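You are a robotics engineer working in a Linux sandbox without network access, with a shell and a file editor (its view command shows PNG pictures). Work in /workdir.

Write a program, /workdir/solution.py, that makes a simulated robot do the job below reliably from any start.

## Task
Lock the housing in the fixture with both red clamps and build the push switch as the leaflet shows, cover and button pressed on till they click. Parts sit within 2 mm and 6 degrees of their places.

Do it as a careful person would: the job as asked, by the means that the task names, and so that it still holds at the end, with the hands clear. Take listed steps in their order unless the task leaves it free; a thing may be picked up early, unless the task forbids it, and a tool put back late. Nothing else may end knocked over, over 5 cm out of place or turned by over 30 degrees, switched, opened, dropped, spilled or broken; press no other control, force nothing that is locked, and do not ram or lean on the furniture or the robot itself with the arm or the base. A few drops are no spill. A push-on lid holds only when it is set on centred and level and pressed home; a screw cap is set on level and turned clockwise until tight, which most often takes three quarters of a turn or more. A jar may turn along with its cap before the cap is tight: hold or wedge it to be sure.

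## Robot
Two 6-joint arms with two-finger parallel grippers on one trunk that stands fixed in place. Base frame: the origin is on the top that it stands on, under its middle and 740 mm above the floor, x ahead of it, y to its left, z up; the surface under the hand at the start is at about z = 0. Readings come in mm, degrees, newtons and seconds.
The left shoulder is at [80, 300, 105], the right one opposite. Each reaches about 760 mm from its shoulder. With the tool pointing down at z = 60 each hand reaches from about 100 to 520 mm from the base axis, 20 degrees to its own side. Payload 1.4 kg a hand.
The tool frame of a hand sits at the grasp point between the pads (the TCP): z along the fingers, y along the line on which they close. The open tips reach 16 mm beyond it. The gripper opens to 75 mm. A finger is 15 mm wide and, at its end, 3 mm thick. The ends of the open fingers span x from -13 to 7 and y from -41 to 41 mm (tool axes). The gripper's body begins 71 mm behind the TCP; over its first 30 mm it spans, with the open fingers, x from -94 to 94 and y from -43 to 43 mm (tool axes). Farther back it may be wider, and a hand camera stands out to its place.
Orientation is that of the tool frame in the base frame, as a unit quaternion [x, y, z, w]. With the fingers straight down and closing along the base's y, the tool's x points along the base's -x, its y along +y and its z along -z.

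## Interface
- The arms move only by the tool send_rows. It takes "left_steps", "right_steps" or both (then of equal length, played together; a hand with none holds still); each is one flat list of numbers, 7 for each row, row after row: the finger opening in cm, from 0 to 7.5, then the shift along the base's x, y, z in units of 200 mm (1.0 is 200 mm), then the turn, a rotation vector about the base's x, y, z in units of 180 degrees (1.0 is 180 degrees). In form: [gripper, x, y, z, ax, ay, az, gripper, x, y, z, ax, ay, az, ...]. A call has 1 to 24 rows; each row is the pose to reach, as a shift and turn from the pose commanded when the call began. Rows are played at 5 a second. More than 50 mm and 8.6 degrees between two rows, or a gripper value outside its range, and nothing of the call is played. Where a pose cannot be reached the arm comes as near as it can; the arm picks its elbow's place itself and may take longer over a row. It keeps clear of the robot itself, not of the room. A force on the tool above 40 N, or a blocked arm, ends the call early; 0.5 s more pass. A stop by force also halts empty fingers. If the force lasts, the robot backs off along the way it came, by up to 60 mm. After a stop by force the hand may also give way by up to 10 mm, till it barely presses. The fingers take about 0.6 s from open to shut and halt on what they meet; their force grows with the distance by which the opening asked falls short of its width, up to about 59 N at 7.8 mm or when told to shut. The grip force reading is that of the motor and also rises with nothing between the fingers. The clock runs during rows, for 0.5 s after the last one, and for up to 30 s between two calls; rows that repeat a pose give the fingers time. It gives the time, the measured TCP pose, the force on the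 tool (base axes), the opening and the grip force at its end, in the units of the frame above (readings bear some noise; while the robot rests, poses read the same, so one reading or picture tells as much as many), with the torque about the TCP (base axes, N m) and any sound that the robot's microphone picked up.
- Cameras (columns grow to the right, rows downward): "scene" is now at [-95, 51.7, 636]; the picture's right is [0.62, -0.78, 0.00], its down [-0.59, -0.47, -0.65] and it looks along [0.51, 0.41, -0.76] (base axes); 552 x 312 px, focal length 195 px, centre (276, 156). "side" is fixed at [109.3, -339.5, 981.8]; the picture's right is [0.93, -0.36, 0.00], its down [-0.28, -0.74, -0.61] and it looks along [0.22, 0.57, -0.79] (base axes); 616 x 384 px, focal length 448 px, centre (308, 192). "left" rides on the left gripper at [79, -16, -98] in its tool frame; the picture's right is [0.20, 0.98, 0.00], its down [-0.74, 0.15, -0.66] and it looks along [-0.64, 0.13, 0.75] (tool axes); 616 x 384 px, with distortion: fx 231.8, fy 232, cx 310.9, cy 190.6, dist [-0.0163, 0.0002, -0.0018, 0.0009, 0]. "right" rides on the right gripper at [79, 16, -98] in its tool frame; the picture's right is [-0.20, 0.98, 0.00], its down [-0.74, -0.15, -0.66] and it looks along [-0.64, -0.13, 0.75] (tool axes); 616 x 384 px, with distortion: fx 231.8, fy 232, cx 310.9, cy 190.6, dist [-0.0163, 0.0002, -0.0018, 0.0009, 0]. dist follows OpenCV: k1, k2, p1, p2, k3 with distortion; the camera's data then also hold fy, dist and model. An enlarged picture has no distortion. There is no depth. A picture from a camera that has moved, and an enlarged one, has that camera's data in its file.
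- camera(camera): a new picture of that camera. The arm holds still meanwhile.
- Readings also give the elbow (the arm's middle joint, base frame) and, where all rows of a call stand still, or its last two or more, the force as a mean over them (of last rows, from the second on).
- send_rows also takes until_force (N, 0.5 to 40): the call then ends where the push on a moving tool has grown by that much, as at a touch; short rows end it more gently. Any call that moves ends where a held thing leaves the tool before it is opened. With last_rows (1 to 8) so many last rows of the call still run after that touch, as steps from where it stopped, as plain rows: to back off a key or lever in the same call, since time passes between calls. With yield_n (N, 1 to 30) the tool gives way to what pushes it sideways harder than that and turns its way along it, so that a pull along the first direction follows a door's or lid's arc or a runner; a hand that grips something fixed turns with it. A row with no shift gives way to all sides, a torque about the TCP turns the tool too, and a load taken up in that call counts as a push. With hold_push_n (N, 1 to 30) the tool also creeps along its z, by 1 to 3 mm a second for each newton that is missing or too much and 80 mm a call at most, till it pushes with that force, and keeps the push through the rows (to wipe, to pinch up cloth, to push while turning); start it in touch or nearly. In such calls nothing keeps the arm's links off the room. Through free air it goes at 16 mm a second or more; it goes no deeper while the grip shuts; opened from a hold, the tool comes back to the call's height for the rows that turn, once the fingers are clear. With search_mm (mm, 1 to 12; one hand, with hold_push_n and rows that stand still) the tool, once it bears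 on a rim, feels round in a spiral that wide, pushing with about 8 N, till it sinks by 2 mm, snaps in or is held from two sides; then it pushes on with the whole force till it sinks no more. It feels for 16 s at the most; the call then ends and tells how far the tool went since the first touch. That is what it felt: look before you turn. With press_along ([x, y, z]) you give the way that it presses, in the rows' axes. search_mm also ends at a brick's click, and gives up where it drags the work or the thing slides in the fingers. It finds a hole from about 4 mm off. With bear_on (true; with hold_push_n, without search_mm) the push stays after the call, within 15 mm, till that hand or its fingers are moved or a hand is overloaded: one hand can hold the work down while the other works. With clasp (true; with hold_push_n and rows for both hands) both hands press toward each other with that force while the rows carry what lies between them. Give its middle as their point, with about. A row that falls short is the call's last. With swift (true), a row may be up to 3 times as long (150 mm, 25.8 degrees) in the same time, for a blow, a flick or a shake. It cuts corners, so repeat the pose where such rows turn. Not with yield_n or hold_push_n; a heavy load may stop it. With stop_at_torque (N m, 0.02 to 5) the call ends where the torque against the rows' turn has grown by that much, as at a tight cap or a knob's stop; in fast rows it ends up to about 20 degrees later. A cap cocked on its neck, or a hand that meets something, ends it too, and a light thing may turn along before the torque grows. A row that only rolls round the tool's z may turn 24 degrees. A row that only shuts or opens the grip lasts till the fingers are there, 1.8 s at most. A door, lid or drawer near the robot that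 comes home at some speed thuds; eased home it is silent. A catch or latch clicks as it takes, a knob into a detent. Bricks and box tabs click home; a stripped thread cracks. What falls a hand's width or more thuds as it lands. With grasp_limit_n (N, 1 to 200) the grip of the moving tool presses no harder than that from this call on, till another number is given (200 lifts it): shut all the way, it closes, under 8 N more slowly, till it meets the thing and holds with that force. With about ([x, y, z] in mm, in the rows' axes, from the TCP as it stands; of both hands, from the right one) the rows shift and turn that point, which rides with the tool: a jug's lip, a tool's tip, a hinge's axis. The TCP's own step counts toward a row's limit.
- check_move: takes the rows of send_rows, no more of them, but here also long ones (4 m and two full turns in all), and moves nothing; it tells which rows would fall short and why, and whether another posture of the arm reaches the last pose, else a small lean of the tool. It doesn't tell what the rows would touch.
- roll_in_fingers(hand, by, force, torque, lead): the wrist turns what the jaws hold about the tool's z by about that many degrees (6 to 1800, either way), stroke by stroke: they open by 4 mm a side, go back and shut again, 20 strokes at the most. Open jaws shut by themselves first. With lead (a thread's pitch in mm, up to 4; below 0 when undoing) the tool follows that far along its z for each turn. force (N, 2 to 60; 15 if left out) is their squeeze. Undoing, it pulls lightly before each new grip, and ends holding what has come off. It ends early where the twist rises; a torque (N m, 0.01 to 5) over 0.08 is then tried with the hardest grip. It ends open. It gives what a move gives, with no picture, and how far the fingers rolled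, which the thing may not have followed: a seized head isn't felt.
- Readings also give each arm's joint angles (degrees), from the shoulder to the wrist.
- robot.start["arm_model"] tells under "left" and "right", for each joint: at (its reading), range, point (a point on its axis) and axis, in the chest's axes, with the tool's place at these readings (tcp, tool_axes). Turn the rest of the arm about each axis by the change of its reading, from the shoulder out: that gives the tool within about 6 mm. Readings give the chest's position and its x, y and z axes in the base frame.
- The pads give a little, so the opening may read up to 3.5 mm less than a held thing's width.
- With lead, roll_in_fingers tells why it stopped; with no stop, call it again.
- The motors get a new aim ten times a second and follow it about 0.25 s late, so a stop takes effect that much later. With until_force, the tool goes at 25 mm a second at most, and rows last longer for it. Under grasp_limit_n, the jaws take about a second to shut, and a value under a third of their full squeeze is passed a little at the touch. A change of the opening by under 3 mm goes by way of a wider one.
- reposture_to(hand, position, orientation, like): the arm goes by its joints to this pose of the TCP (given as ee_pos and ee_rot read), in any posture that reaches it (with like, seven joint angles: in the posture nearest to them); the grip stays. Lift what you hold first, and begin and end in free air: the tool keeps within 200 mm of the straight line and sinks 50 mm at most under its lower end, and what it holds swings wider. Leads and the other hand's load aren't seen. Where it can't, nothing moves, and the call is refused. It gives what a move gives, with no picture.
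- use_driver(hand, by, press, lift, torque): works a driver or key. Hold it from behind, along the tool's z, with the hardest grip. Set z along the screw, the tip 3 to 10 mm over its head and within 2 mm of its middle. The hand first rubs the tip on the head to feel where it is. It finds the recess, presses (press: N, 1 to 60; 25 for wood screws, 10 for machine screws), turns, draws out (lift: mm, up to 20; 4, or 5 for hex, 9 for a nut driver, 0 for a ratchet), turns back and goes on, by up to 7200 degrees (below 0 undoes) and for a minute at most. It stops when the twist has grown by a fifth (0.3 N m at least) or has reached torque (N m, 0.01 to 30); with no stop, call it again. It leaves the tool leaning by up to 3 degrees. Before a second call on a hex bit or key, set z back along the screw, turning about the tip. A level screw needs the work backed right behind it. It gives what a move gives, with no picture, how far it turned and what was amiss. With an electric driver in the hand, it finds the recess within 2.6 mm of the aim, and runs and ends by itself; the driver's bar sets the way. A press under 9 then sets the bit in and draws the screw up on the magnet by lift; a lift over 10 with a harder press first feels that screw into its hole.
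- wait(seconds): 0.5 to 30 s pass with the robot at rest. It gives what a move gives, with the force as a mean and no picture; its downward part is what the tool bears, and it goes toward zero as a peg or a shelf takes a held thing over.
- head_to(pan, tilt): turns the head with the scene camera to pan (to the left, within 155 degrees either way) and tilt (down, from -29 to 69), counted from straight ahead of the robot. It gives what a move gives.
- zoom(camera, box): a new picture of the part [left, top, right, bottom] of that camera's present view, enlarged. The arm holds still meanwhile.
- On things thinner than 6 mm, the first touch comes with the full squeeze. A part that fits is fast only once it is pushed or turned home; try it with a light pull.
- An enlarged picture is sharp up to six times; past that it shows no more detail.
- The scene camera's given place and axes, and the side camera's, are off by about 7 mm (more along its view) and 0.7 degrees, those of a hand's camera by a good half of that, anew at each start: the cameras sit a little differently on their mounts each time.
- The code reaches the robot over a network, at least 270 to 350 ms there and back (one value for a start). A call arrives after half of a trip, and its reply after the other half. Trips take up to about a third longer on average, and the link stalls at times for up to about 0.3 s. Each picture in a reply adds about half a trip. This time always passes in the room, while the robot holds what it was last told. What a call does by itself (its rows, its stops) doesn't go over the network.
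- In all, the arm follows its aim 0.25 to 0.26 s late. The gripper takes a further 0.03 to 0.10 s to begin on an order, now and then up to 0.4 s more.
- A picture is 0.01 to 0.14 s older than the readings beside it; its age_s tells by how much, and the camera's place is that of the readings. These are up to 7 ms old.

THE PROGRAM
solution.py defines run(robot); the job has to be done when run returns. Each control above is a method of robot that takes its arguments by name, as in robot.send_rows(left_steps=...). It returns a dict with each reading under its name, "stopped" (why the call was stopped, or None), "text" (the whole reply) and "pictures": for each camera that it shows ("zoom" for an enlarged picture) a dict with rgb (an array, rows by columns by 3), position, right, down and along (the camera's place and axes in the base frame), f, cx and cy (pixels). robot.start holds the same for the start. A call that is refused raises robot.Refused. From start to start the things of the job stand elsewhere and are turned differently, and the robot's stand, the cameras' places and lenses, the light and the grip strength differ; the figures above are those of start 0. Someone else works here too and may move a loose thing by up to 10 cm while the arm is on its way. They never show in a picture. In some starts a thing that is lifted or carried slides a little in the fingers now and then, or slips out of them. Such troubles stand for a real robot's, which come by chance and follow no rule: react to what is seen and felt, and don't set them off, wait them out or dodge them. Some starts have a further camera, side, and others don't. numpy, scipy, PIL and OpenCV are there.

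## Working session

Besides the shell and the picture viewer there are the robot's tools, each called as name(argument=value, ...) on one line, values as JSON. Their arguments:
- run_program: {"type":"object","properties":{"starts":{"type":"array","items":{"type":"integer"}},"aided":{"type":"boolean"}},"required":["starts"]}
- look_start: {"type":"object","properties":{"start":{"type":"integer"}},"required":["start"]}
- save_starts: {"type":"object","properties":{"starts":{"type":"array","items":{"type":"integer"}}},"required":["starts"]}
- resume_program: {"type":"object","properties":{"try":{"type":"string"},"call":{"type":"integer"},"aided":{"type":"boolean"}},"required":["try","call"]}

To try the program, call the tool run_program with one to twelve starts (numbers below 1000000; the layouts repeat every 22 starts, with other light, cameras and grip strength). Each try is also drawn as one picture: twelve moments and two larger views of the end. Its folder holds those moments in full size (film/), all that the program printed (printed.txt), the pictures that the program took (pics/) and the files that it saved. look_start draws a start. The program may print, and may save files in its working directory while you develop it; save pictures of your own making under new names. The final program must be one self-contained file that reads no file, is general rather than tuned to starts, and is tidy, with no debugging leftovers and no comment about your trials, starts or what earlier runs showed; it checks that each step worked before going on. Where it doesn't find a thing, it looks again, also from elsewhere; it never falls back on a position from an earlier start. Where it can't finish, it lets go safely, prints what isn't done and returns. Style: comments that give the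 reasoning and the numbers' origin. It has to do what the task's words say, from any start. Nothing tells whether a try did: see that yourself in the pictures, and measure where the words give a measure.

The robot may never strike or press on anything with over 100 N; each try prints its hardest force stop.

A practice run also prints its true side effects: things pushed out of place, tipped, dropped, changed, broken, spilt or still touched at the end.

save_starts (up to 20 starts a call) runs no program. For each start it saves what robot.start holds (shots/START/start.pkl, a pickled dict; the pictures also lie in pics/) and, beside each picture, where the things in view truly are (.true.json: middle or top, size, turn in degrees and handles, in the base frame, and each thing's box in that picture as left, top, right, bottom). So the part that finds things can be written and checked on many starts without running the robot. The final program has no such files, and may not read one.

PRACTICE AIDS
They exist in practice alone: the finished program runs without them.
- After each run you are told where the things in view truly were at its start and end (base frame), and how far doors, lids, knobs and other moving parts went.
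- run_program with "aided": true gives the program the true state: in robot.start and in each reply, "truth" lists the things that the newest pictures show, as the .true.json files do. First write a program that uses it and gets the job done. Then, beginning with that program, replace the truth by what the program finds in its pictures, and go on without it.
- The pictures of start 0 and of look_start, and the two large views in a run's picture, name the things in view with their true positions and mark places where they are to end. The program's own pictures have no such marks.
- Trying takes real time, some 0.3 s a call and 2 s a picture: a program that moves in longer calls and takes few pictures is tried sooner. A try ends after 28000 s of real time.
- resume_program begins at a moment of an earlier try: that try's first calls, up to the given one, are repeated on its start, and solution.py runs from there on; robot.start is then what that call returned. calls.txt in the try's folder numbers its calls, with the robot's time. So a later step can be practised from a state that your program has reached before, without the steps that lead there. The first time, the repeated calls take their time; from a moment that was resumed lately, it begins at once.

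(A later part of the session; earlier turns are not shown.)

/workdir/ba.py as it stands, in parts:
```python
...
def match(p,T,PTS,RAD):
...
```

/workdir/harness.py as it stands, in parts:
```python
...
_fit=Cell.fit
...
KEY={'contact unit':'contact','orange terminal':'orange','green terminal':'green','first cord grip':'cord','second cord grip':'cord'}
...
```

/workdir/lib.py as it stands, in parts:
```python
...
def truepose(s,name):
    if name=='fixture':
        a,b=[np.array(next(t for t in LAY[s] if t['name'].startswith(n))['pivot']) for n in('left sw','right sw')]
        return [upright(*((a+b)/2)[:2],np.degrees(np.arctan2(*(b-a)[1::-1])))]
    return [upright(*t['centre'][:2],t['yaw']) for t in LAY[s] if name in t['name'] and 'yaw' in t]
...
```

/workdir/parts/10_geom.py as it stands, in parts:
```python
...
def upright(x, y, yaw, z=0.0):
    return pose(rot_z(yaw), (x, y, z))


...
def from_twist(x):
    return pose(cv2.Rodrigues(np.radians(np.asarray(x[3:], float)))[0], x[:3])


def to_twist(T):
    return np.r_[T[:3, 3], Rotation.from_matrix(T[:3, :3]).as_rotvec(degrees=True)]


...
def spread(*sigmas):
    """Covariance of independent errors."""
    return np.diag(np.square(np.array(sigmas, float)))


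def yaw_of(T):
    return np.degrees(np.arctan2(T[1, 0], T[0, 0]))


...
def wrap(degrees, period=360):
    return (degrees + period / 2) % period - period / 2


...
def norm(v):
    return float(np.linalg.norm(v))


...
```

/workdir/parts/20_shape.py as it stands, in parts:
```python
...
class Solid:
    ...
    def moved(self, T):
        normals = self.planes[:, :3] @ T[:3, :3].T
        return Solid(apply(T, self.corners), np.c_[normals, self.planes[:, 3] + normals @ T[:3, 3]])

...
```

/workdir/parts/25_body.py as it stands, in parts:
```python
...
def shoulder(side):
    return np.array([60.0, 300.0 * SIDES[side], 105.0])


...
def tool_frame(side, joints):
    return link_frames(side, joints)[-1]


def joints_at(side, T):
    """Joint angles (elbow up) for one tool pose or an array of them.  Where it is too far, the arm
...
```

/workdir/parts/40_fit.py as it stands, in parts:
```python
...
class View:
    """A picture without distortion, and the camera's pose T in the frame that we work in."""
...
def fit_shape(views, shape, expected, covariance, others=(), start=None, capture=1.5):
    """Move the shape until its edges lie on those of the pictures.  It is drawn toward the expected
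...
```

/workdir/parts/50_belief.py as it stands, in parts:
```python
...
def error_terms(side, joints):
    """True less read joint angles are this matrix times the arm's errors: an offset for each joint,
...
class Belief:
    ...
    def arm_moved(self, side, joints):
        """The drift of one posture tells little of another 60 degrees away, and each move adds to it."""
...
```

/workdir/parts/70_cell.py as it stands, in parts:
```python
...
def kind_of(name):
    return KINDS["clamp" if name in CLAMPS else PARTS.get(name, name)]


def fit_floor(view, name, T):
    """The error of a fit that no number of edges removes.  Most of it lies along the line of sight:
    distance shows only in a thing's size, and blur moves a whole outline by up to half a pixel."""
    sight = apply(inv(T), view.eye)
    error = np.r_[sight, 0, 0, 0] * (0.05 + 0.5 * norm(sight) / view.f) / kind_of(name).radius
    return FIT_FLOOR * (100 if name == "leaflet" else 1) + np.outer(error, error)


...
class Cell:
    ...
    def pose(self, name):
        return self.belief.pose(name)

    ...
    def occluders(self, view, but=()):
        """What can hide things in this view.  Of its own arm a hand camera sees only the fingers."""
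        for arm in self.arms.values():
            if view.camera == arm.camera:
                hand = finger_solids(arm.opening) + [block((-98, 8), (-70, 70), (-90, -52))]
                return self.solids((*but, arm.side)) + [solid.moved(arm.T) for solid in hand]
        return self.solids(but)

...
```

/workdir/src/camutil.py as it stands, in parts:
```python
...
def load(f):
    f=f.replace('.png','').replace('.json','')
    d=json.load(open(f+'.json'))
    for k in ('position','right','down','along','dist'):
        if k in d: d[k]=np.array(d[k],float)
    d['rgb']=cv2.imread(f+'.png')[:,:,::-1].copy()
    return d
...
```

View /workdir/v/a.png

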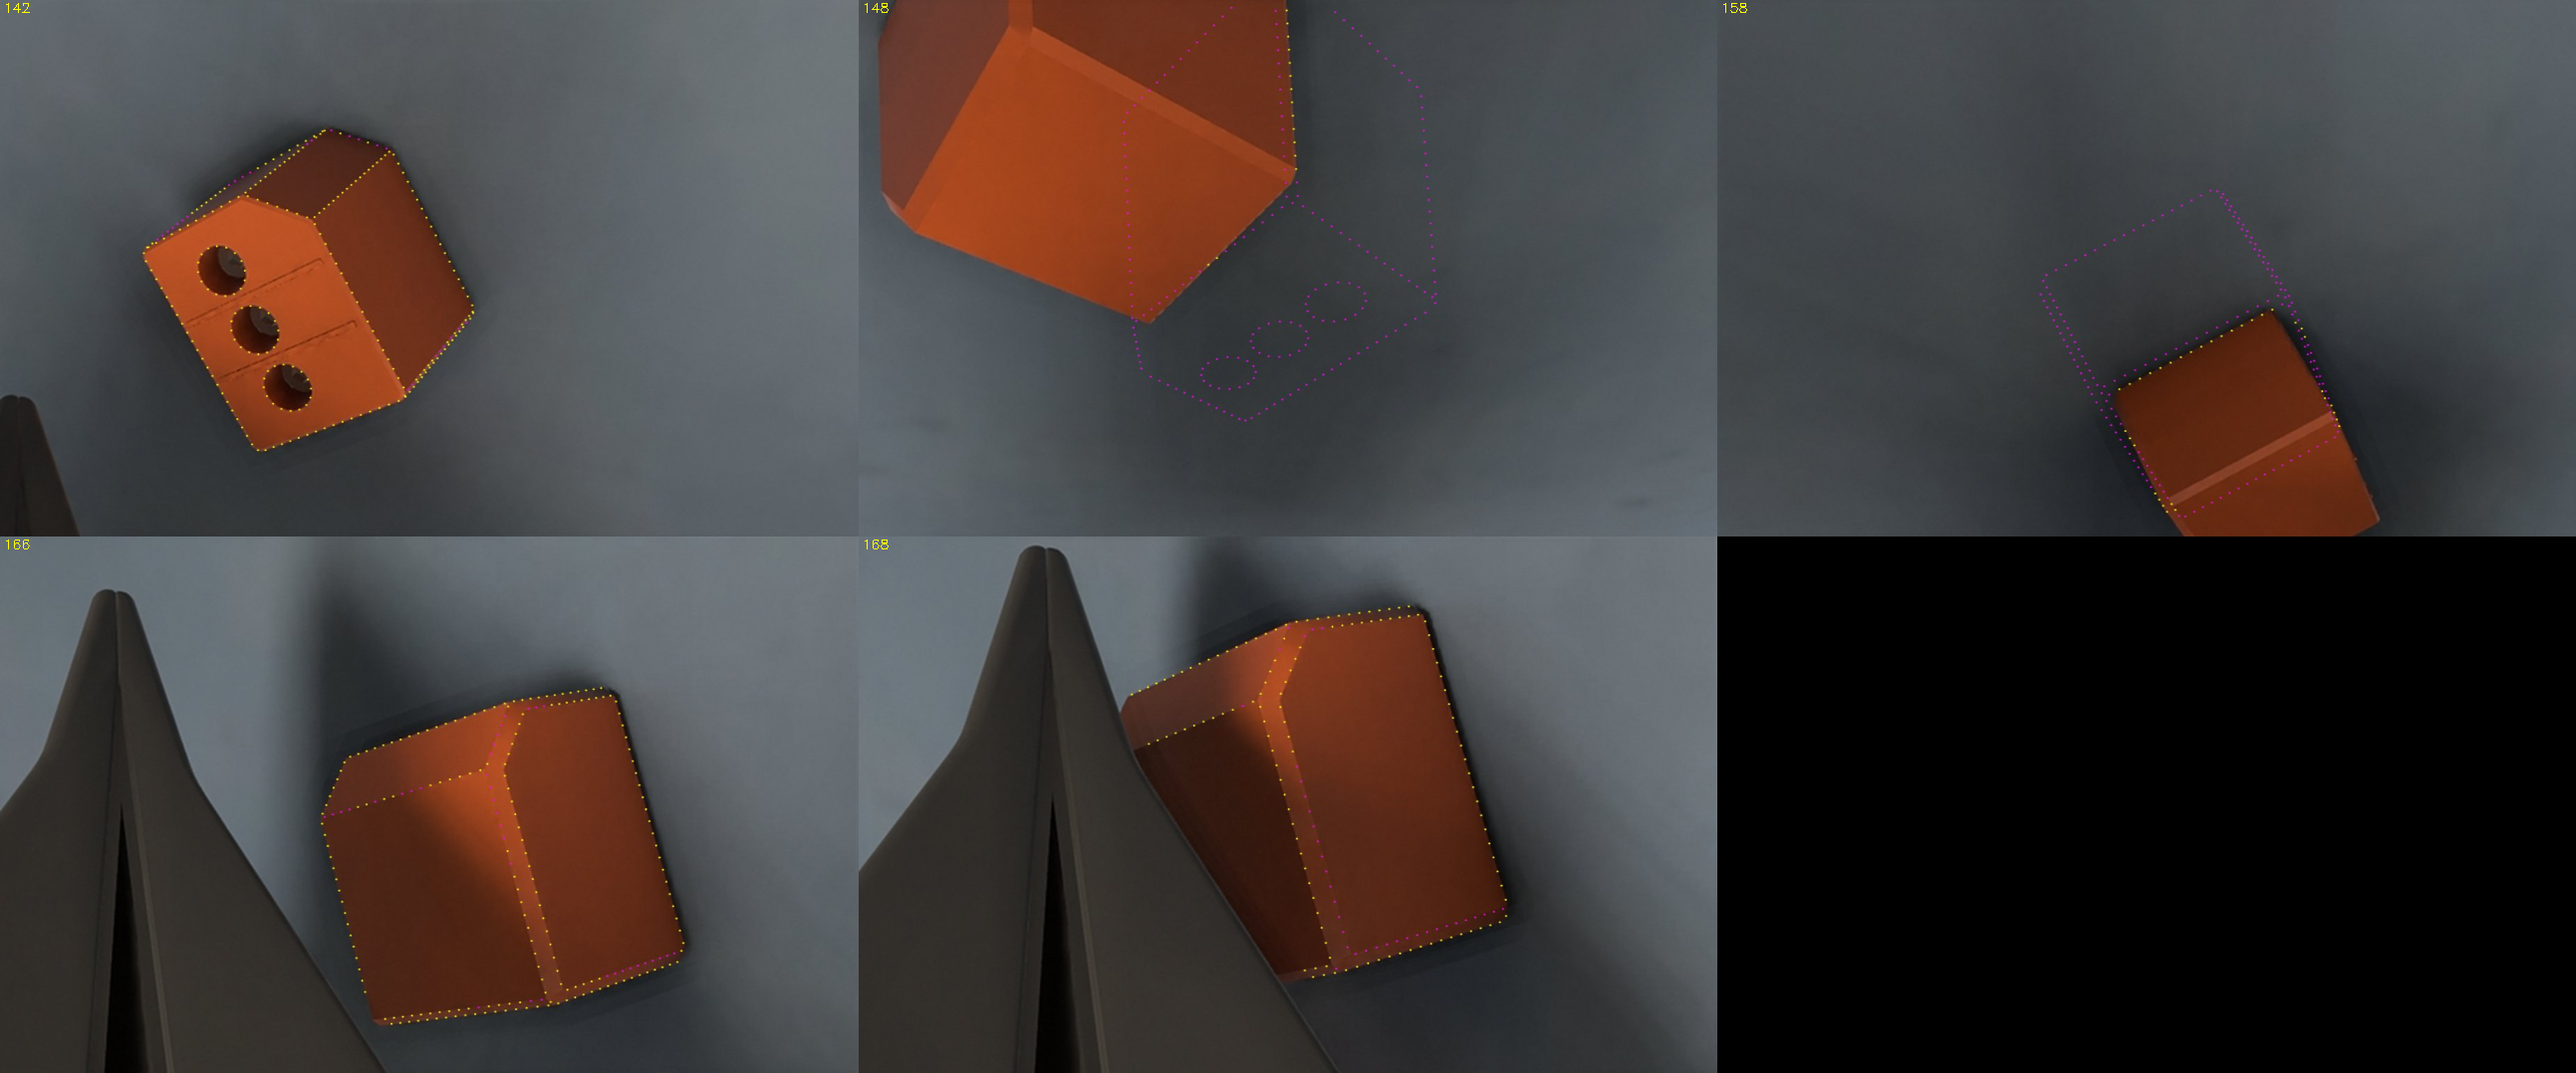

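```bash
cd /workdir && cat lib.py | head -60; cat > h12.py <<'EOF'
from lib import *
import harness,time,glob,os
np.set_printoptions(linewidth=220,suppress=True,precision=1)
rows=[]
for d in sorted(glob.glob('runs/04[6-9]_*')+glob.glob('runs/05[0356]_*'),key=lambda d:int(d.split('start')[1].split('_')[0])%22):
    cps=sorted(glob.glob(d+'/cp_*.pkl'))
    if not cps: continue
    S=int(d.split('start')[1].split('_')[0])%22
    try: job=pickle.load(open(cps[0],'rb'))
    except Exception as e: print(d,e);continue
    sh=shoulder(job.order[0]);out=[]
    for n in PARTS:
        if n not in job.known: continue
        P=truepose(S,harness.KEY.get(n,n))
        if not len(P): continue
        b=job.pose(n)[:3,3];t=min((T[:3,3] for T in P),key=lambda t:norm(t-b))
        if norm((t-b)[:2])>40: continue
        b,t=(b-sh)[:2],(t-sh)[:2]
        out.append((np.degrees(np.arctan2(t[1],t[0])),norm(t),norm(b)-norm(t),np.degrees(np.arctan2(b[1],b[0])-np.arctan2(t[1],t[0]))))
    out.sort()
    print(S,d[5:],' '.join('%d/%d:%+.0f,%+.1f'%o for o in out))
EOF
python3 h12.py
```

```text
import sys,json,glob,pickle,time;sys.path.insert(0,'/workdir/src')
for f in sorted(glob.glob('/workdir/parts/*.py')): exec(compile(open(f).read(),f,'exec'))
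from dev import readlog
np.set_printoptions(precision=2,suppress=True,linewidth=170)
LAY={int(k):v for k,v in json.load(open('/workdir/layouts.json')).items()}
def truepose(s,name):
    if name=='fixture':
        a,b=[np.array(next(t for t in LAY[s] if t['name'].startswith(n))['pivot']) for n in('left sw','right sw')]
        return [upright(*((a+b)/2)[:2],np.degrees(np.arctan2(*(b-a)[1::-1])))]
    return [upright(*t['centre'][:2],t['yaw']) for t in LAY[s] if name in t['name'] and 'yaw' in t]
def scenepics(s):
    L=readlog(glob.glob(f'/workdir/runs/01[12]_start{s}')[0])
    return [r['pictures']['scene'] for n,k,r in L if n=='camera'][0],[r['pictures']['zoom'] for n,k,r in L if n=='zoom'],L
def mosaic(s):
    full,Z,L=scenepics(s);Z=Z[:9];T=[]
    for k,p in enumerate(Z):
        ref=full['rgb'][k//3*104:k//3*104+104,k%3*184:k%3*184+184].astype(float);sm=cv2.resize(p['rgb'],(184,104),interpolation=cv2.INTER_AREA).astype(float)
        T.append(np.clip(p['rgb']*np.median((ref+1)/(sm+1),(0,1)),0,255).astype('uint8'))
    return View({**Z[0],'rgb':np.vstack([np.hstack(T[j*3:j*3+3]) for j in range(3)])})
def draw(view,shape,T,others=(),k=2,col=(0,255,255),im=None):
    if im is None: im=cv2.resize(view.rgb[:,:,::-1],None,fx=k,fy=k,interpolation=cv2.INTER_CUBIC)
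    seen=seen_samples(view,shape,T,others)
    if seen.sum()==0: return im
    uv,n,J,sp=view.edges_of(shape,T,seen);o,sure=view.nearest_edges(uv,n,.8)
    for (u,v),s in zip((uv+.5)*k-.5,sure): cv2.circle(im,(int(round(u*8)),int(round(v*8))),6,col if s>.4 else (255,0,255),-1,cv2.LINE_AA,3)
    return im
def drawsolid(view,solid,im,k=2,col=(0,255,0)):
    uv=(view.project(solid.corners)+.5)*k-.5
    cv2.polylines(im,[cv2.convexHull(np.round(uv).astype(np.int32))],True,col,1,cv2.LINE_AA)
def crop(im,view,P,k,w,h):
    u,v=(view.project(np.array(P,float))*k).astype(int);im=cv2.copyMakeBorder(im,h,h,w,w,cv2.BORDER_CONSTANT);u=np.clip(u,0,im.shape[1]-2*w);v=np.clip(v,0,im.shape[0]-2*h);return im[v+h-h//2:v+h+h-h//2,u+w-w//2:u+w+w-w//2]
def loadfit(f):
    d=pickle.load(open(f,'rb'));rgb=cv2.imdecode(d['rgb'],1)
    v=View(dict(rgb=rgb,f=d['f'],cx=d['centre'][0]+.5,cy=d['centre'][1]+.5,right=d['T'][:3,0],down=d['T'][:3,1],along=d['T'][:3,2],position=d['T'][:3,3]))
    return v,d
def fmt(T): return '(%.1f %.1f %.1f | %.1f %.1f %.1f)'%tuple(to_twist(T))
1 055_start133 -80/161:-1,-2.1 -76/275:-1,-1.2 -70/368:-1,-0.5 -42/408:-2,-0.1 -35/96:-3,-1.6 -7/434:-4,+0.1 -4/533:-4,+0.4 4/531:-4,+0.6 16/602:-3,+0.3
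2 056_start134 -76/351:-2,+0.4 -67/210:-1,+1.0 -67/258:-3,+0.9 -50/405:-1,-0.2 -17/411:+3,-0.2 -14/240:+2,+0.1 11/387:+2,-0.9 17/611:+2,-0.7 19/148:+0,-1.6
3 056_start135 -87/425:-1,+1.6 -68/261:+0,+2.3 -58/388:+4,+1.3 -39/402:+6,+0.7 -11/235:+5,-0.1 13/532:+6,-1.3 14/422:+6,-1.6 18/682:+11,-1.0 35/500:+2,-1.8
4 056_start136 -79/173:+0,-3.7 -62/491:+3,-1.3 -61/239:+0,-2.6 -36/98:-6,-4.5 -32/355:-3,+0.1 -20/351:-4,-0.1 15/239:-1,+1.6 35/376:+0,+1.6 60/286:+6,+1.9
5 050_start93 -83/429:+1,+0.1 -76/356:-1,+0.6 -71/539:+2,+0.0 -53/156:-3,+0.6 -51/422:+1,+0.2 -28/425:+1,+0.0 -7/434:+2,-0.7 4/643:+2,-0.4 18/439:+0,-0.9
5 056_start137 -83/429:+2,+0.3 -76/356:-1,+0.7 -71/539:+2,+0.2 -53/156:-2,+0.8 -51/422:+0,-0.2 -28/425:+1,+0.0 -7/434:+1,-0.6 4/643:+1,-0.5 18/439:+1,-0.9
6 053_start116 -68/237:-3,+0.3 -67/478:+1,+0.4 -64/630:+2,+0.0 -56/435:+0,+0.0 -35/404:+1,-0.2 -25/334:+2,-0.5 32/479:+2,-0.4 85/199:-4,-2.3
7 049_start73 -103/122:+1,-1.9 -86/454:+3,-0.4 -77/336:-1,-0.7 -72/169:+1,-1.0 -17/231:-2,+0.1 -6/644:-3,+0.6 6/393:-3,+0.5 15/581:-3,+0.4 21/510:-2,+0.5
8 050_start96 -116/166:-3,-0.8 -70/262:-4,-0.2 -68/426:-1,-0.1 -60/601:+1,-0.2 -51/591:-0,-0.0 11/269:+3,+0.4 38/434:+4,-0.0 53/89:+3,+0.3
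9 056_start141 -81/244:-9,+1.3 -78/425:-2,+0.0 -70/172:-7,+2.3 -55/507:-1,-0.4 -49/405:+1,-0.3 15/318:+6,-1.8 41/271:+5,-2.6 48/429:+9,-2.7 86/251:-0,-4.4
10 050_start98 -73/477:+3,+0.6 -70/253:-1,+0.7 -36/408:+1,+0.4 -28/412:+1,+0.5 -22/154:-1,+0.3 6/626:-1,+0.1 7/759:-1,+0.4 29/340:-3,-0.2
11 048_start55 -73/286:+1,-1.9 -67/450:+1,-0.9 -54/260:-4,-2.2 -20/235:-8,-0.8 10/218:-12,+1.0 17/290:-10,+1.3
11 049_start77 -73/286:+3,-2.4 -67/450:+2,-1.6 -54/260:-3,-2.6 -20/235:-8,-1.2 6/512:-11,+0.4 10/218:-9,+0.7 17/290:-9,+0.7 21/654:-9,+0.7 24/557:-9,+0.8
11 053_start121 -73/286:+1,-1.8 -67/450:-1,-0.7 -54/260:-3,-1.7 -20/235:-11,-0.4 6/512:-13,+1.1 10/218:-12,+1.5 17/290:-13,+1.5 21/654:-10,+1.4 24/557:-10,+1.5
12 049_start78 -81/198:+9,-4.0 -71/161:+2,-4.5 -71/436:+7,-1.9 -54/353:+1,-1.6 -19/219:-4,-1.2 -3/580:-4,+0.1 9/324:-4,+0.5 16/500:-5,+0.4 21/652:-5,+0.6
13 049_start79 -61/456:-1,+1.8 -53/281:-4,+2.7 -52/324:-0,+2.3 -41/366:+2,+1.3 -31/451:+8,+0.4 -7/202:+3,+1.6 -4/593:+12,-0.7 13/588:+11,-1.4 20/482:+9,-1.7
13 055_start145 -61/456:-3,+1.7 -53/281:-5,+2.7 -52/324:-2,+2.5 -41/366:+1,+1.9 -31/451:+6,+0.9 -7/202:+3,+1.6 -4/593:+11,-0.6 13/588:+11,-1.4 20/482:+9,-1.5
14 049_start80 -79/449:+8,-1.3 -71/492:+5,-1.2 -62/304:+1,-1.5 -43/414:-3,-1.3 -21/409:-4,-0.0 -3/541:-6,+0.5 14/679:-3,+0.4 20/614:-5,+0.3 21/381:-6,+1.0
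14 053_start124 -79/449:+5,-1.0 -71/492:+5,-1.2 -62/304:+0,-1.4 -43/414:-2,-1.0 -21/409:-4,-0.3 -3/541:-6,+0.6 14/679:-3,+0.6 20/614:-4,+0.4 21/381:-7,+0.6
15 056_start147 -76/298:+3,-1.5 -56/355:-0,-0.9 -42/332:-2,-0.6 -26/389:-3,-0.4 -9/131:-5,-0.6 -4/213:-3,-0.3 15/207:-4,+0.8 18/592:-3,+0.3 29/463:-2,+0.4
16 050_start104 -77/422:-1,+0.5 -77/549:-1,-0.1 -53/223:-1,-0.6 -33/386:-9,-1.1 -28/171:-0,-1.1 -12/498:-7,+0.3 -5/401:-1,+0.9 5/460:-1,-0.4 19/287:-3,-0.7
16 055_start148 -77/422:+0,+0.5 -77/549:+1,+0.1 -53/223:+0,+0.0 -33/386:-11,-0.8 -28/171:-1,-0.4 -12/498:-2,-0.3 -5/401:+1,+0.2 5/460:-3,-0.2 19/287:-3,-0.5
17 049_start83 -72/247:+4,-2.3 -60/314:+2,-1.7 -58/361:+4,-1.4 -52/121:-0,-4.9 -48/207:-2,-2.5 -13/486:-4,-0.3 -2/586:-3,+0.3 13/569:-5,+0.3 14/674:-6,+0.5
17 050_start105 -72/247:+6,-2.4 -60/314:+5,-1.8 -58/361:+1,-1.3 -52/121:+1,-5.0 -48/207:-1,-2.8 -13/486:-3,-0.3 -2/586:-6,+0.0 13/569:-5,+0.3 14/674:-6,+0.5
17 055_start149 -72/247:+6,-2.2 -60/314:+4,-1.7 -58/361:+5,-1.4 -52/121:+2,-4.7 -48/207:+0,-2.3 -13/486:-3,-0.1 -2/586:-3,+0.2 13/569:-4,+0.3 14/674:-5,+0.5
18 053_start128 -41/322:+1,-0.8 -3/674:-0,-0.3 6/467:-1,-0.1 34/165:-4,+0.1 39/402:-2,-0.2 68/181:-2,+0.5 78/495:+2,+0.1 84/399:+1,+0.3
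19 050_start107 -82/315:+8,-2.5 -70/315:+4,-2.5 -55/300:+1,-2.3 -30/423:-3,-0.8 -21/152:-4,-2.2 4/543:-6,+0.1 5/290:-5,-0.0 21/573:-5,+0.5 25/672:-4,+0.5
19 055_start151 -82/315:+8,-2.5 -70/315:+5,-2.1 -55/300:+2,-1.9 -30/423:-3,-0.8 -21/152:-4,-1.8 4/543:-5,+0.2 5/290:-5,+0.6 21/573:-4,+0.5 25/672:-3,+0.6
20 053_start130 -67/245:-3,+1.1 -50/379:-1,+0.9 -25/395:+2,+0.3 -9/236:-0,+0.0 14/744:+4,-0.2 18/599:+3,-0.2 20/337:+2,-0.3
21 050_start109 -24/488:-7,-0.9 -20/551:-6,-0.8 -10/208:-6,-1.5 -7/615:-9,-0.4 -4/365:-6,-0.7 49/352:-3,+0.4 72/296:+1,+0.7 80/425:+3,+0.5 109/217:+4,+1.4
21 055_start153 -24/488:-9,-0.7 -20/551:-8,-0.6 -10/208:-9,-1.1 -7/615:-10,-0.2 -4/365:-8,-0.3 49/352:-5,+0.7 72/296:-2,+0.8 80/425:+0,+0.6 109/217:+1,+1.1
```

```bash
cd /workdir && ls runs/055_start145/pics | head -40 | tr '\n' ' '; ls runs/055_start145/pics/*.png | wc -l; grep -c -E "zoom|camera" runs/055_start145/calls.txt; cat runs/055_start145/pics/060_*.json; cat inside.py; sed -n 1,200p parts/40_fit.py
```

```text
000_left.json 000_left.png 000_right.json 000_right.png 000_scene.json 000_scene.png 000_side.json 000_side.png 010_scene.json 010_scene.png 011_zoom.json 011_zoom.png 012_zoom.json 012_zoom.png 013_zoom.json 013_zoom.png 014_zoom.json 014_zoom.png 015_zoom.json 015_zoom.png 016_zoom.json 016_zoom.png 017_zoom.json 017_zoom.png 018_zoom.json 018_zoom.png 019_zoom.json 019_zoom.png 023_zoom.json 023_zoom.png 026_left.json 026_left.png 028_zoom.json 028_zoom.png 031_zoom.json 031_zoom.png 033_zoom.json 033_zoom.png 036_zoom.json 036_zoom.png 160
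156
# inside.py RUNPREFIX... -> v/a.png : last picture of the open housing and last picture of each run
import sys,glob,cv2,numpy as np
cols=[]
for run in [r for p in sys.argv[1:] for r in sorted(glob.glob(f'runs/{p}*'))]:
    F=sorted(glob.glob(run+'/pics/*_zoom.png'));best=None
    for f in F[::-1]:
        im=cv2.imread(f).astype(float)+8;b,g,r=im.transpose(2,0,1)
        green=((g>1.35*r)&(g>1.35*b)).sum();orange=((r>1.6*g)&(g>1.25*b)).sum()
        if green>2500 and orange>2500: best=f;break
    ims=[cv2.resize(cv2.imread(f),(462,288),interpolation=cv2.INTER_AREA) for f in (best,F[-1])]
    for im,f in zip(ims,(best,F[-1])): cv2.putText(im,run[9:]+' '+f.split('/')[-1][:3],(3,14),0,.5,(0,255,255))
    cols.append(np.hstack(ims))
if len(cols)%2: cols.append(0*cols[0])
cv2.imwrite('v/a.png',np.vstack([np.hstack(cols[k:k+2]) for k in range(0,len(cols),2)]))

# ======================================================================================
# Fitting shapes to pictures
# ======================================================================================

def sample_image(image, uv):
    """Bilinear look-up at an array of pixel positions of any shape."""
    flat = np.asarray(uv, np.float32).reshape(-1, 2)
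    padded = np.resize(flat, ((len(flat) // 1024 + 1) * 1024, 2)).reshape(-1, 1024, 2)
    values = cv2.remap(image, padded, None, cv2.INTER_LINEAR, borderMode=cv2.BORDER_REPLICATE)
    return values.reshape(padded.shape[0] * 1024, -1)[:len(flat)].reshape(uv.shape[:-1] + image.shape[2:])


class View:
    """A picture without distortion, and the camera's pose T in the frame that we work in."""

    def __init__(self, picture):
        self.f, self.centre = float(picture["f"]), np.array([picture["cx"], picture["cy"]], float)
        rgb = np.ascontiguousarray(picture["rgb"][..., :3])
        if "dist" in picture:
            (cx, cy), fy = self.centre, picture["fy"]
            rgb = cv2.undistort(rgb, np.array([[self.f, 0, cx], [0, fy, cy], [0, 0, 1]]),
                                np.array(picture["dist"], float), None,
                                np.array([[self.f, 0, cx], [0, self.f, cy], [0, 0, 1]]))
        self.centre -= 0.5          # the given centre counts from the first pixel's corner
        self.rgb = rgb
        self.smooth = cv2.GaussianBlur(rgb.astype(np.float32), (0, 0), 0.7)
        self.size = np.array(rgb.shape[1::-1])
        axes = np.array([picture["right"], picture["down"], picture["along"]], float).T
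        self.given = pose(Rotation.from_matrix(axes).as_matrix(), picture["position"])
        self.T = self.given

    @property
    def eye(self):
        return self.T[:3, 3]

    def pixels(self, in_camera):
        return self.centre + self.f * in_camera[..., :2] / np.maximum(in_camera[..., 2:], 1.0)

    def project(self, points):
        return self.pixels(apply(inv(self.T), points))

    def inside(self, uv, border=2):
        return ((uv > border) & (uv < self.size - 1 - border)).all(-1)

    def on_plane(self, uv, z):
        """Where the rays through these pixels meet the level plane at height z."""
        xy = (np.asarray(uv, float) - self.centre) / self.f
        ray = np.concatenate([xy, np.ones_like(xy[..., :1])], -1) @ self.T[:3, :3].T
        return self.eye + ray * ((z - self.eye[2]) / np.minimum(ray[..., 2:], -1e-3))

    def edges_of(self, shape, T, seen):
        """For the chosen samples of a shape at T: pixel, unit normal in the picture, the normal
        shift per twist of the shape, and the length that each stands for, in pixels."""
        M = inv(self.T) @ T
        s = shape.samples[seen]
        P, D = apply(M, s[:, :3]), s[:, 3:6] @ M[:3, :3].T
        z = np.maximum(P[:, 2:], 1.0)
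        tangent = self.f * (D[:, :2] - P[:, :2] / z * D[:, 2:]) / z
        normal = unit(tangent[:, ::-1] * [-1, 1])
        gradient = (self.f / z * np.c_[normal, -(normal * P[:, :2] / z).sum(1)]) @ M[:3, :3]
        jacobian = np.c_[gradient, np.radians(np.cross(s[:, :3], gradient))]
        return self.pixels(P), normal, jacobian, np.linalg.norm(tangent, axis=1) * s[:, 14]

    def nearest_edges(self, uv, normal, scale):
        """Search along each normal.  Gives the mean offset of the picture's edges there, weighted by
        their contrast and by a bell of the given width, and how sure (0 to 1) that there is one."""
        reach = int(np.ceil(3 * scale)) + 2
        t = np.arange(-reach - 1, reach + 2, dtype=float)
        line = uv[:, None] + t[:, None] * normal[:, None]
        aside = 1.2 * normal[:, None, ::-1] * [1, -1]
        profile = sum(sample_image(self.smooth, line + k * aside) for k in (-1, 0, 1)) / 3
        slope = np.linalg.norm(profile[:, 2:] - profile[:, :-2], axis=2)
        left, mid, right = slope[:, :-2], slope[:, 1:-1], slope[:, 2:]
        where = t[2:-2] + np.clip(0.5 * (right - left) / np.maximum(2 * mid - left - right, 1e-6), -0.5, 0.5)
        contrast = np.maximum(mid - 3, 0) / (profile[:, 2:-2].mean(2) + 40)     # 3 grey levels are grain
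        peak = (mid >= left) & (mid > right) & (mid > 0.4 * ndimage.maximum_filter1d(mid, 9))   # no halos
        strength = peak * contrast ** 2 / (contrast ** 2 + 0.07 ** 2)
        weight = strength * np.exp(-0.5 * (where / scale) ** 2)
        total = weight.sum(1)
        return (weight * where).sum(1) / (total + 1e-9), np.minimum(total, 1.0)


class Fit:
    """A fitted pose T, the information that the pictures alone gave on it, the share of the
    shape's visible edges that were found (support) and their length in pixels.  The merit is the
    support, less a little for the surprise: the squared sigmas that it lies from the expected pose."""

    def __init__(self, T, information, pull, support, length, surprise):
        self.T, self.information, self.pull = T, information, pull
        self.support, self.length, self.merit = support, length, support - 0.003 * surprise


def merit_of(fit):
    return fit.merit


def seen_samples(view, shape, T, others):
    return shape.visible(view.eye, T, others) & view.inside(view.project(apply(T, shape.samples[:, :3])), 3)


def fit_shape(views, shape, expected, covariance, others=(), start=None, capture=1.5):
    """Move the shape until its edges lie on those of the pictures.  It is drawn toward the expected
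    pose by the covariance (of a twist in its own frame); the search narrows from capture (mm)
    to under a pixel."""
    T = expected if start is None else start
    prior = np.linalg.inv(covariance)
    for stage in (0, 0, 0.15, 0.3, 0.45, 0.6, 0.7, 0.8, 0.9, 1, 1, 1, 1):
        information, pull, found, length = np.zeros((6, 6)), np.zeros(6), 0.0, 1e-9
        for view in views:
            seen = seen_samples(view, shape, T, others)
            if seen.sum() < 3:
                continue
            wide = np.clip(capture * view.f / norm(view.eye - T[:3, 3]), 1.0, 14.0)
            scale = wide ** (1 - stage) * 0.8 ** stage
            uv, normal, J, span = view.edges_of(shape, T, seen)
            offset, sure = view.nearest_edges(uv, normal, scale)
            # Errors along an edge are alike, so 25 pixels of it count as one measurement.
            w = sure * span / 25 / (0.5 * scale) ** 2
            information += J.T @ (J * w[:, None])
            pull += J.T @ (w * offset)
            found, length = found + sure @ span, length + span.sum()
        step = np.linalg.solve(information + prior, pull - prior @ to_twist(inv(expected) @ T))
        T = T @ from_twist(step)
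    offset = to_twist(inv(expected) @ T)
    return Fit(T, information, pull - information @ step, found / length, length, offset @ prior @ offset)
cat: 'runs/055_start145/pics/060_*.json': No such file or directory
```

```bash
cd /workdir && cat runs/055_start145/pics/036_zoom.json; cat > h13.py <<'EOF'
from lib import *
import harness,time,glob,os,re
def data(d):
    S=int(d.split('start')[1].split('_')[0])%22
    calls=[int(l.split()[0]) for l in open(d+'/calls.txt') if l.split()[-1] in('zoom','camera')]
    pics=dict(zip(calls,[f for f in sorted(glob.glob(d+'/pics/*.png'),key=lambda f:int(os.path.basename(f).split('_')[0])) if '/000_' not in f]))
    cps=sorted(int(f[-7:-4]) for f in glob.glob(d+'/cp_*.pkl'));todo=[]
    for l in open(d+'/trace.txt'):
        m=re.match(r'\[ *(\d+)\] +(?:fit (.*) sup|inspect (.*?) \[)',l)
        if m:
            k=(int(m[1]),m[2] or m[3])
            if k not in todo and (k[1]=='fixture' or k[1] in PARTS): todo.append(k)
    out=[];moved=set();last={}
    for c,name in todo:
        job=pickle.load(open(f'{d}/cp_{max([x for x in cps if x<c],default=cps[0]):03d}.pkl','rb'));B=job.belief
        arm=job.arms[job.order[0]]
        if name not in job.known or B.parent[name] or name in moved or c not in pics: moved.add(name) if name!='fixture' else 0;continue
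        P=truepose(S,harness.KEY.get(name,name))
        if not len(P): continue
        b=job.pose(name);t=min(P,key=lambda T:norm((T-b)[:3,3]))
        if norm((t-b)[:2,3])>30 or name in job.lost: continue
        p=json.load(open(pics[c][:-3]+'json'));p['rgb']=cv2.imread(pics[c])[:,:,::-1];v=View(p);v.camera=arm.camera
        q=joints_at(arm.side,v.given@inv(arm.mount))
        if name in last and norm(q-last[name])<8: continue
        B.arm_moved(arm.side,q);arm.opening=30
        f=harness._fit(job,v,name)
        if f.support>0.5 and f.length>300:
            others=job.occluders(v,[name]);f=fit_shape([v],kind_of(name).shape,f.T,spread(20,20,20,8,8,8),others,f.T,0.5)
            last[name]=q;out.append(dict(c=c,name=name,side=arm.side,q=q,M=inv(v.T)@f.T,info=f.information,floor=fit_floor(v,name,f.T),true=t,mount=arm.mount,cam=B.value[arm.camera]))
    return out
for d in sys.argv[1:]:
    t=time.time();D=data('runs/'+d);pickle.dump(D,open(f'cal_{d}.pkl','wb'));print(d,len(D),time.time()-t,flush=True)
EOF
(python3 h13.py 055_start145 049_start79 053_start121 049_start77 056_start141 055_start153 & python3 h13.py 056_start136 049_start78 055_start149 049_start83 055_start151 050_start107 056_start135; wait) 2>&1 | tail -20
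```

```text
{"position": [277.6, 115.6, 191.0], "right": [0.971, -0.1493, -0.1868], "down": [-0.0395, -0.8704, 0.4908], "along": [-0.2359, -0.4691, -0.851], "f": 577.7, "cx": 370.5, "cy": 419.4, "age_s": 0.03}056_start136 42 24.298779010772705
049_start78 0 2.9776933193206787
055_start145 42 39.569249391555786
049_start79 0 4.449996709823608
055_start149 48 21.84493350982666
049_start83 0 3.0057578086853027
053_start121 42 29.54486918449402
055_start151 47 25.243245840072632
049_start77 0 8.295987367630005
050_start107 0 6.255945682525635
056_start135 42 26.218571424484253
056_start141 46 30.936660766601562
055_start153 45 36.0658118724823
```

```bash
cd /workdir && cat > h14.py <<'EOF'
from lib import *
from scipy.optimize import least_squares
np.set_printoptions(linewidth=220,suppress=True,precision=2)
def solve(D,extra,sig,base=False,show=False):
    side=D[0]['side'];Q=np.array([d['q'] for d in D]);E=np.concatenate([error_terms(side,Q),extra(Q)],2);n=E.shape[2]
    L=[]
    for d in D:
        I=d['info']@np.linalg.inv(np.eye(6)+(d['floor']+spread(.6,.6,.6,.2,.2,.2))@d['info']);w,V=np.linalg.eigh((I+I.T)/2);L.append((V*np.sqrt(np.maximum(w,0))).T)
    s=np.r_[3,3,4,.4,.4,.4, *([10,10,10,2,2,2] if base else [2,2,.01,.01,.01,.5]),3,3,3,3,3,3,.3,.5,.8,.8,sig*np.ones(n-10)]
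    def errs(x):
        C=from_twist(x[6:12])@tool_frame(side,Q+E@x[12:])@D[-1]['cam']@from_twist(x[:6]);R=[]
        for d,c in zip(D,C):
            T=c@d['M'];t=d['true'];per=kind_of(d['name']).period;y=yaw_of(inv(t)@T)
            t=t@upright(0,0,y-(wrap(y,per) if per else 0));R.append(to_twist(inv(T)@t))
        return np.array(R)
    def res(x): return np.r_[np.concatenate([l@e for l,e in zip(L,errs(x))]),x/s]
    r=least_squares(res,np.zeros(len(s)),loss='soft_l1',f_scale=3,max_nfev=12);e=errs(r.x)
    return r.cost,np.sqrt((e[:,:3]**2).sum(1).mean()),np.linalg.norm(e[:,:3],axis=1).max(),r.x
dg=lambda V:V[:,:,None]*np.eye(6)
Q0=np.array([0,30,0,-50,0,0.])
none=lambda Q:np.zeros((len(Q),6,0))
gain=lambda Q:dg((Q-Q0)/57)
sc=lambda k:(lambda Q:np.concatenate([dg(np.sin(k*np.radians(Q))),dg(np.cos(k*np.radians(Q)))],2))
if __name__=='__main__':
  for f in sys.argv[1:]:
    D=pickle.load(open(f,'rb'))
    if not D: continue
    print(f,len(D))
    for lab,ex,sig,base in (('plain',none,1,0),('base',none,1,1),('gain',gain,3,0),('sin1',sc(1),2,0),('sin2',sc(2),1.5,0),('sin3',sc(3),1,0)):
        c,rms,mx,x=solve(D,ex,sig,base);print('  %-6s cost %5.0f rms %.1f max %.1f'%(lab,c,rms,mx),x[6:12] if base else x[12:22] if lab=='plain' else x[22:],flush=True)
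EOF
(python3 h14.py cal_055_start145.pkl cal_053_start121.pkl cal_056_start141.pkl cal_055_start153.pkl > /tmp/a.txt & python3 h14.py cal_056_start136.pkl cal_055_start149.pkl cal_055_start151.pkl cal_056_start135.pkl > /tmp/b.txt; wait); cat /tmp/a.txt /tmp/b.txt
```

```text
cal_055_start145.pkl 42
  plain  cost   312 rms 2.8 max 10.9 [-3.05 -2.17  0.42 -5.17 -0.4  -1.86  0.13  0.07  0.53  1.18]
  base   cost   216 rms 2.3 max 9.2 [-10.97  -4.28  -4.14  -0.28  -1.32   1.56]
  gain   cost   445 rms 3.3 max 11.3 [ 0.19  1.12 -0.63 -1.74 -0.48 -0.06]
  sin1   cost   263 rms 2.2 max 8.0 [ 0.11  3.56 -0.15 -0.29 -0.8  -0.1  -0.25  0.14 -1.09  1.19 -1.59 -0.05]
  sin2   cost   269 rms 2.4 max 8.8 [ 0.02  0.53 -0.01 -0.31 -0.51  0.02 -0.1  -0.09 -0.33  0.55 -1.16 -0.02]
  sin3   cost   272 rms 2.5 max 9.0 [ 0.02  0.09  0.05 -0.23 -0.38  0.04 -0.07  0.14 -0.15  0.26 -0.59  0.04]
cal_053_start121.pkl 42
  plain  cost   240 rms 2.3 max 6.8 [ 2.48 -0.82  0.69  3.09  1.01  1.74  0.07  0.09  0.01  0.98]
  base   cost   127 rms 1.7 max 5.6 [ 9.17  2.74 -8.6   0.   -0.63 -1.32]
  gain   cost   160 rms 1.7 max 5.8 [-0.25  1.84 -0.19  0.15 -0.42  0.09]
  sin1   cost   333 rms 2.9 max 6.8 [-1.12 -0.11  0.14 -0.51 -0.26  0.17  0.48  0.15  0.08  1.33  0.54 -0.01]
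  sin2   cost   353 rms 3.0 max 7.0 [-0.61 -0.32  0.18 -0.96 -0.24 -0.06 -0.28  0.03 -0.    0.97  0.57 -0.26]
  sin3   cost   167 rms 1.8 max 5.3 [ 0.   -0.07 -0.02 -0.1  -0.27 -0.05 -0.1   0.32 -0.07  0.22 -0.11  0.03]
cal_056_start141.pkl 46
  plain  cost   292 rms 2.0 max 5.6 [-1.61 -1.78  3.65 -3.76  2.79 -1.4   0.14 -0.5   0.94  0.71]
  base   cost   155 rms 1.5 max 3.7 [-6.45 -6.09 -1.2  -0.4  -1.06  0.59]
  gain   cost   282 rms 1.9 max 4.9 [-0.04  3.34  0.04 -0.31 -2.04  0.01]
  sin1   cost   291 rms 1.8 max 4.5 [-0.08  4.91 -0.01 -0.36 -1.9  -0.    0.25  1.11 -1.26  0.24  0.61 -0.03]
  sin2   cost   265 rms 1.9 max 4.8 [ 0.03  2.27  0.06 -0.39 -0.92 -0.03  0.03 -0.16 -0.46  0.4  -0.16 -0.01]
  sin3   cost   264 rms 2.0 max 4.8 [ 0.02  0.97  0.05 -0.32 -0.53 -0.04  0.   -0.12 -0.34  0.18 -0.4  -0.01]
cal_055_start153.pkl 45
  plain  cost   186 rms 1.8 max 4.2 [-0.78 -0.57  0.93  1.23  0.22 -0.64  0.04 -0.05  0.59  1.26]
  base   cost   138 rms 1.5 max 5.9 [ 5.08 -2.5  -5.07 -0.11 -0.55  0.63]
  gain   cost   182 rms 1.8 max 4.2 [-0.04  0.34 -0.12 -0.28 -1.05 -0.01]
  sin1   cost   171 rms 1.7 max 4.3 [-0.01  2.19 -0.02 -0.52 -1.16 -0.03  0.05  1.34 -0.66  1.41  1.33 -0.1 ]
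  sin2   cost   172 rms 1.8 max 4.3 [ 0.    0.52 -0.02 -0.42 -0.55  0.02  0.02  0.26 -0.23  0.48  0.53 -0.03]
  sin3   cost   173 rms 1.8 max 4.4 [-0.01  0.22 -0.02 -0.31 -0.37 -0.   -0.01  0.14 -0.12  0.18  0.21  0.03]
cal_056_start136.pkl 42
  plain  cost   189 rms 1.9 max 4.7 [ 1.7  -0.55  0.83  1.84 -0.09 -3.21  0.05  0.04  0.88  1.33]
  base   cost   109 rms 1.3 max 4.5 [ 7.44 -2.56 -5.96  0.15 -0.89 -1.05]
  gain   cost   185 rms 1.8 max 4.8 [-0.08 -0.69  0.06  0.56  0.04 -0.04]
  sin1   cost   179 rms 1.8 max 5.0 [-0.04 -1.13 -0.18  0.72 -0.06 -0.06 -0.21  1.23 -1.02  0.29 -0.22 -0.06]
  sin2   cost   174 rms 1.7 max 5.1 [-0.06 -1.3  -0.09  0.54 -0.08 -0.05 -0.12  0.74 -0.26  0.06 -0.39 -0.04]
  sin3   cost   174 rms 1.8 max 5.1 [-0.02 -0.49 -0.08  0.35 -0.06 -0.03 -0.08  0.48 -0.13  0.18 -0.31 -0.04]
cal_055_start149.pkl 48
  plain  cost   306 rms 2.1 max 4.1 [ 1.72 -0.85  3.13  1.71 -1.3   0.13  0.07 -0.35  0.71  1.1 ]
  base   cost   216 rms 1.7 max 3.4 [ 2.72  5.85 -8.29  0.2  -0.83 -2.  ]
  gain   cost   263 rms 1.9 max 3.7 [-0.34  1.59 -0.43  0.14  0.23 -0.  ]
  sin1   cost   265 rms 1.9 max 3.9 [-0.25  1.49 -0.47  0.26  0.17 -0.01 -0.35 -0.77  0.01 -0.05 -1.43  0.05]
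  sin2   cost   273 rms 1.9 max 3.9 [-0.1  -0.37 -0.23  0.06  0.14  0.02 -0.25  0.1  -0.    0.24 -0.79  0.06]
  sin3   cost   284 rms 1.9 max 3.6 [-0.01 -0.06 -0.06 -0.04  0.14  0.01 -0.16  0.15 -0.03  0.3  -0.48 -0.  ]
cal_055_start151.pkl 47
  plain  cost   283 rms 2.5 max 8.0 [ 1.89 -1.03  3.78  1.61 -0.61  1.17  0.06 -0.43  0.99  2.59]
  base   cost   131 rms 1.7 max 7.1 [ 9.59  2.19 -9.23  0.23 -1.35 -1.12]
  gain   cost   249 rms 2.4 max 8.5 [-0.26  2.15 -0.34 -0.79 -2.21  0.04]
  sin1   cost   246 rms 2.4 max 8.3 [-0.17  3.19 -0.27 -0.33 -2.25  0.06 -0.47  0.33 -0.74 -0.8  -0.05 -0.05]
  sin2   cost   256 rms 2.4 max 7.9 [-0.08 -0.26 -0.15 -0.15 -1.17  0.04 -0.24  0.41 -0.22 -0.26  0.1  -0.  ]
  sin3   cost   264 rms 2.5 max 7.7 [ 0.   -0.09 -0.09 -0.12 -0.88  0.   -0.07  0.33 -0.11 -0.1   0.18  0.  ]
cal_056_start135.pkl 42
  plain  cost   172 rms 1.7 max 4.3 [-2.1  -1.22 -0.08 -3.4  -0.9   3.3   0.09  0.07  0.44  0.71]
  base   cost   123 rms 1.4 max 3.3 [-6.72  2.78 -4.37  0.05 -0.52  1.13]
  gain   cost   173 rms 1.7 max 4.2 [ 0.12  0.62 -0.35 -0.63 -0.65 -0.13]
  sin1   cost   138 rms 1.5 max 3.4 [ 0.06  2.11 -0.19  0.11 -0.52 -0.16 -0.12  1.12 -0.87  0.05 -0.49 -0.13]
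  sin2   cost   173 rms 1.6 max 3.7 [ 0.08  0.63 -0.05 -0.21 -0.22 -0.05 -0.05  0.23 -0.38  0.34  0.27 -0.06]
  sin3   cost   217 rms 1.8 max 4.9 [-0.03  0.11 -0.02  0.47 -0.31  0.11 -0.06 -0.24  0.08 -0.45 -0.09  0.18]
```

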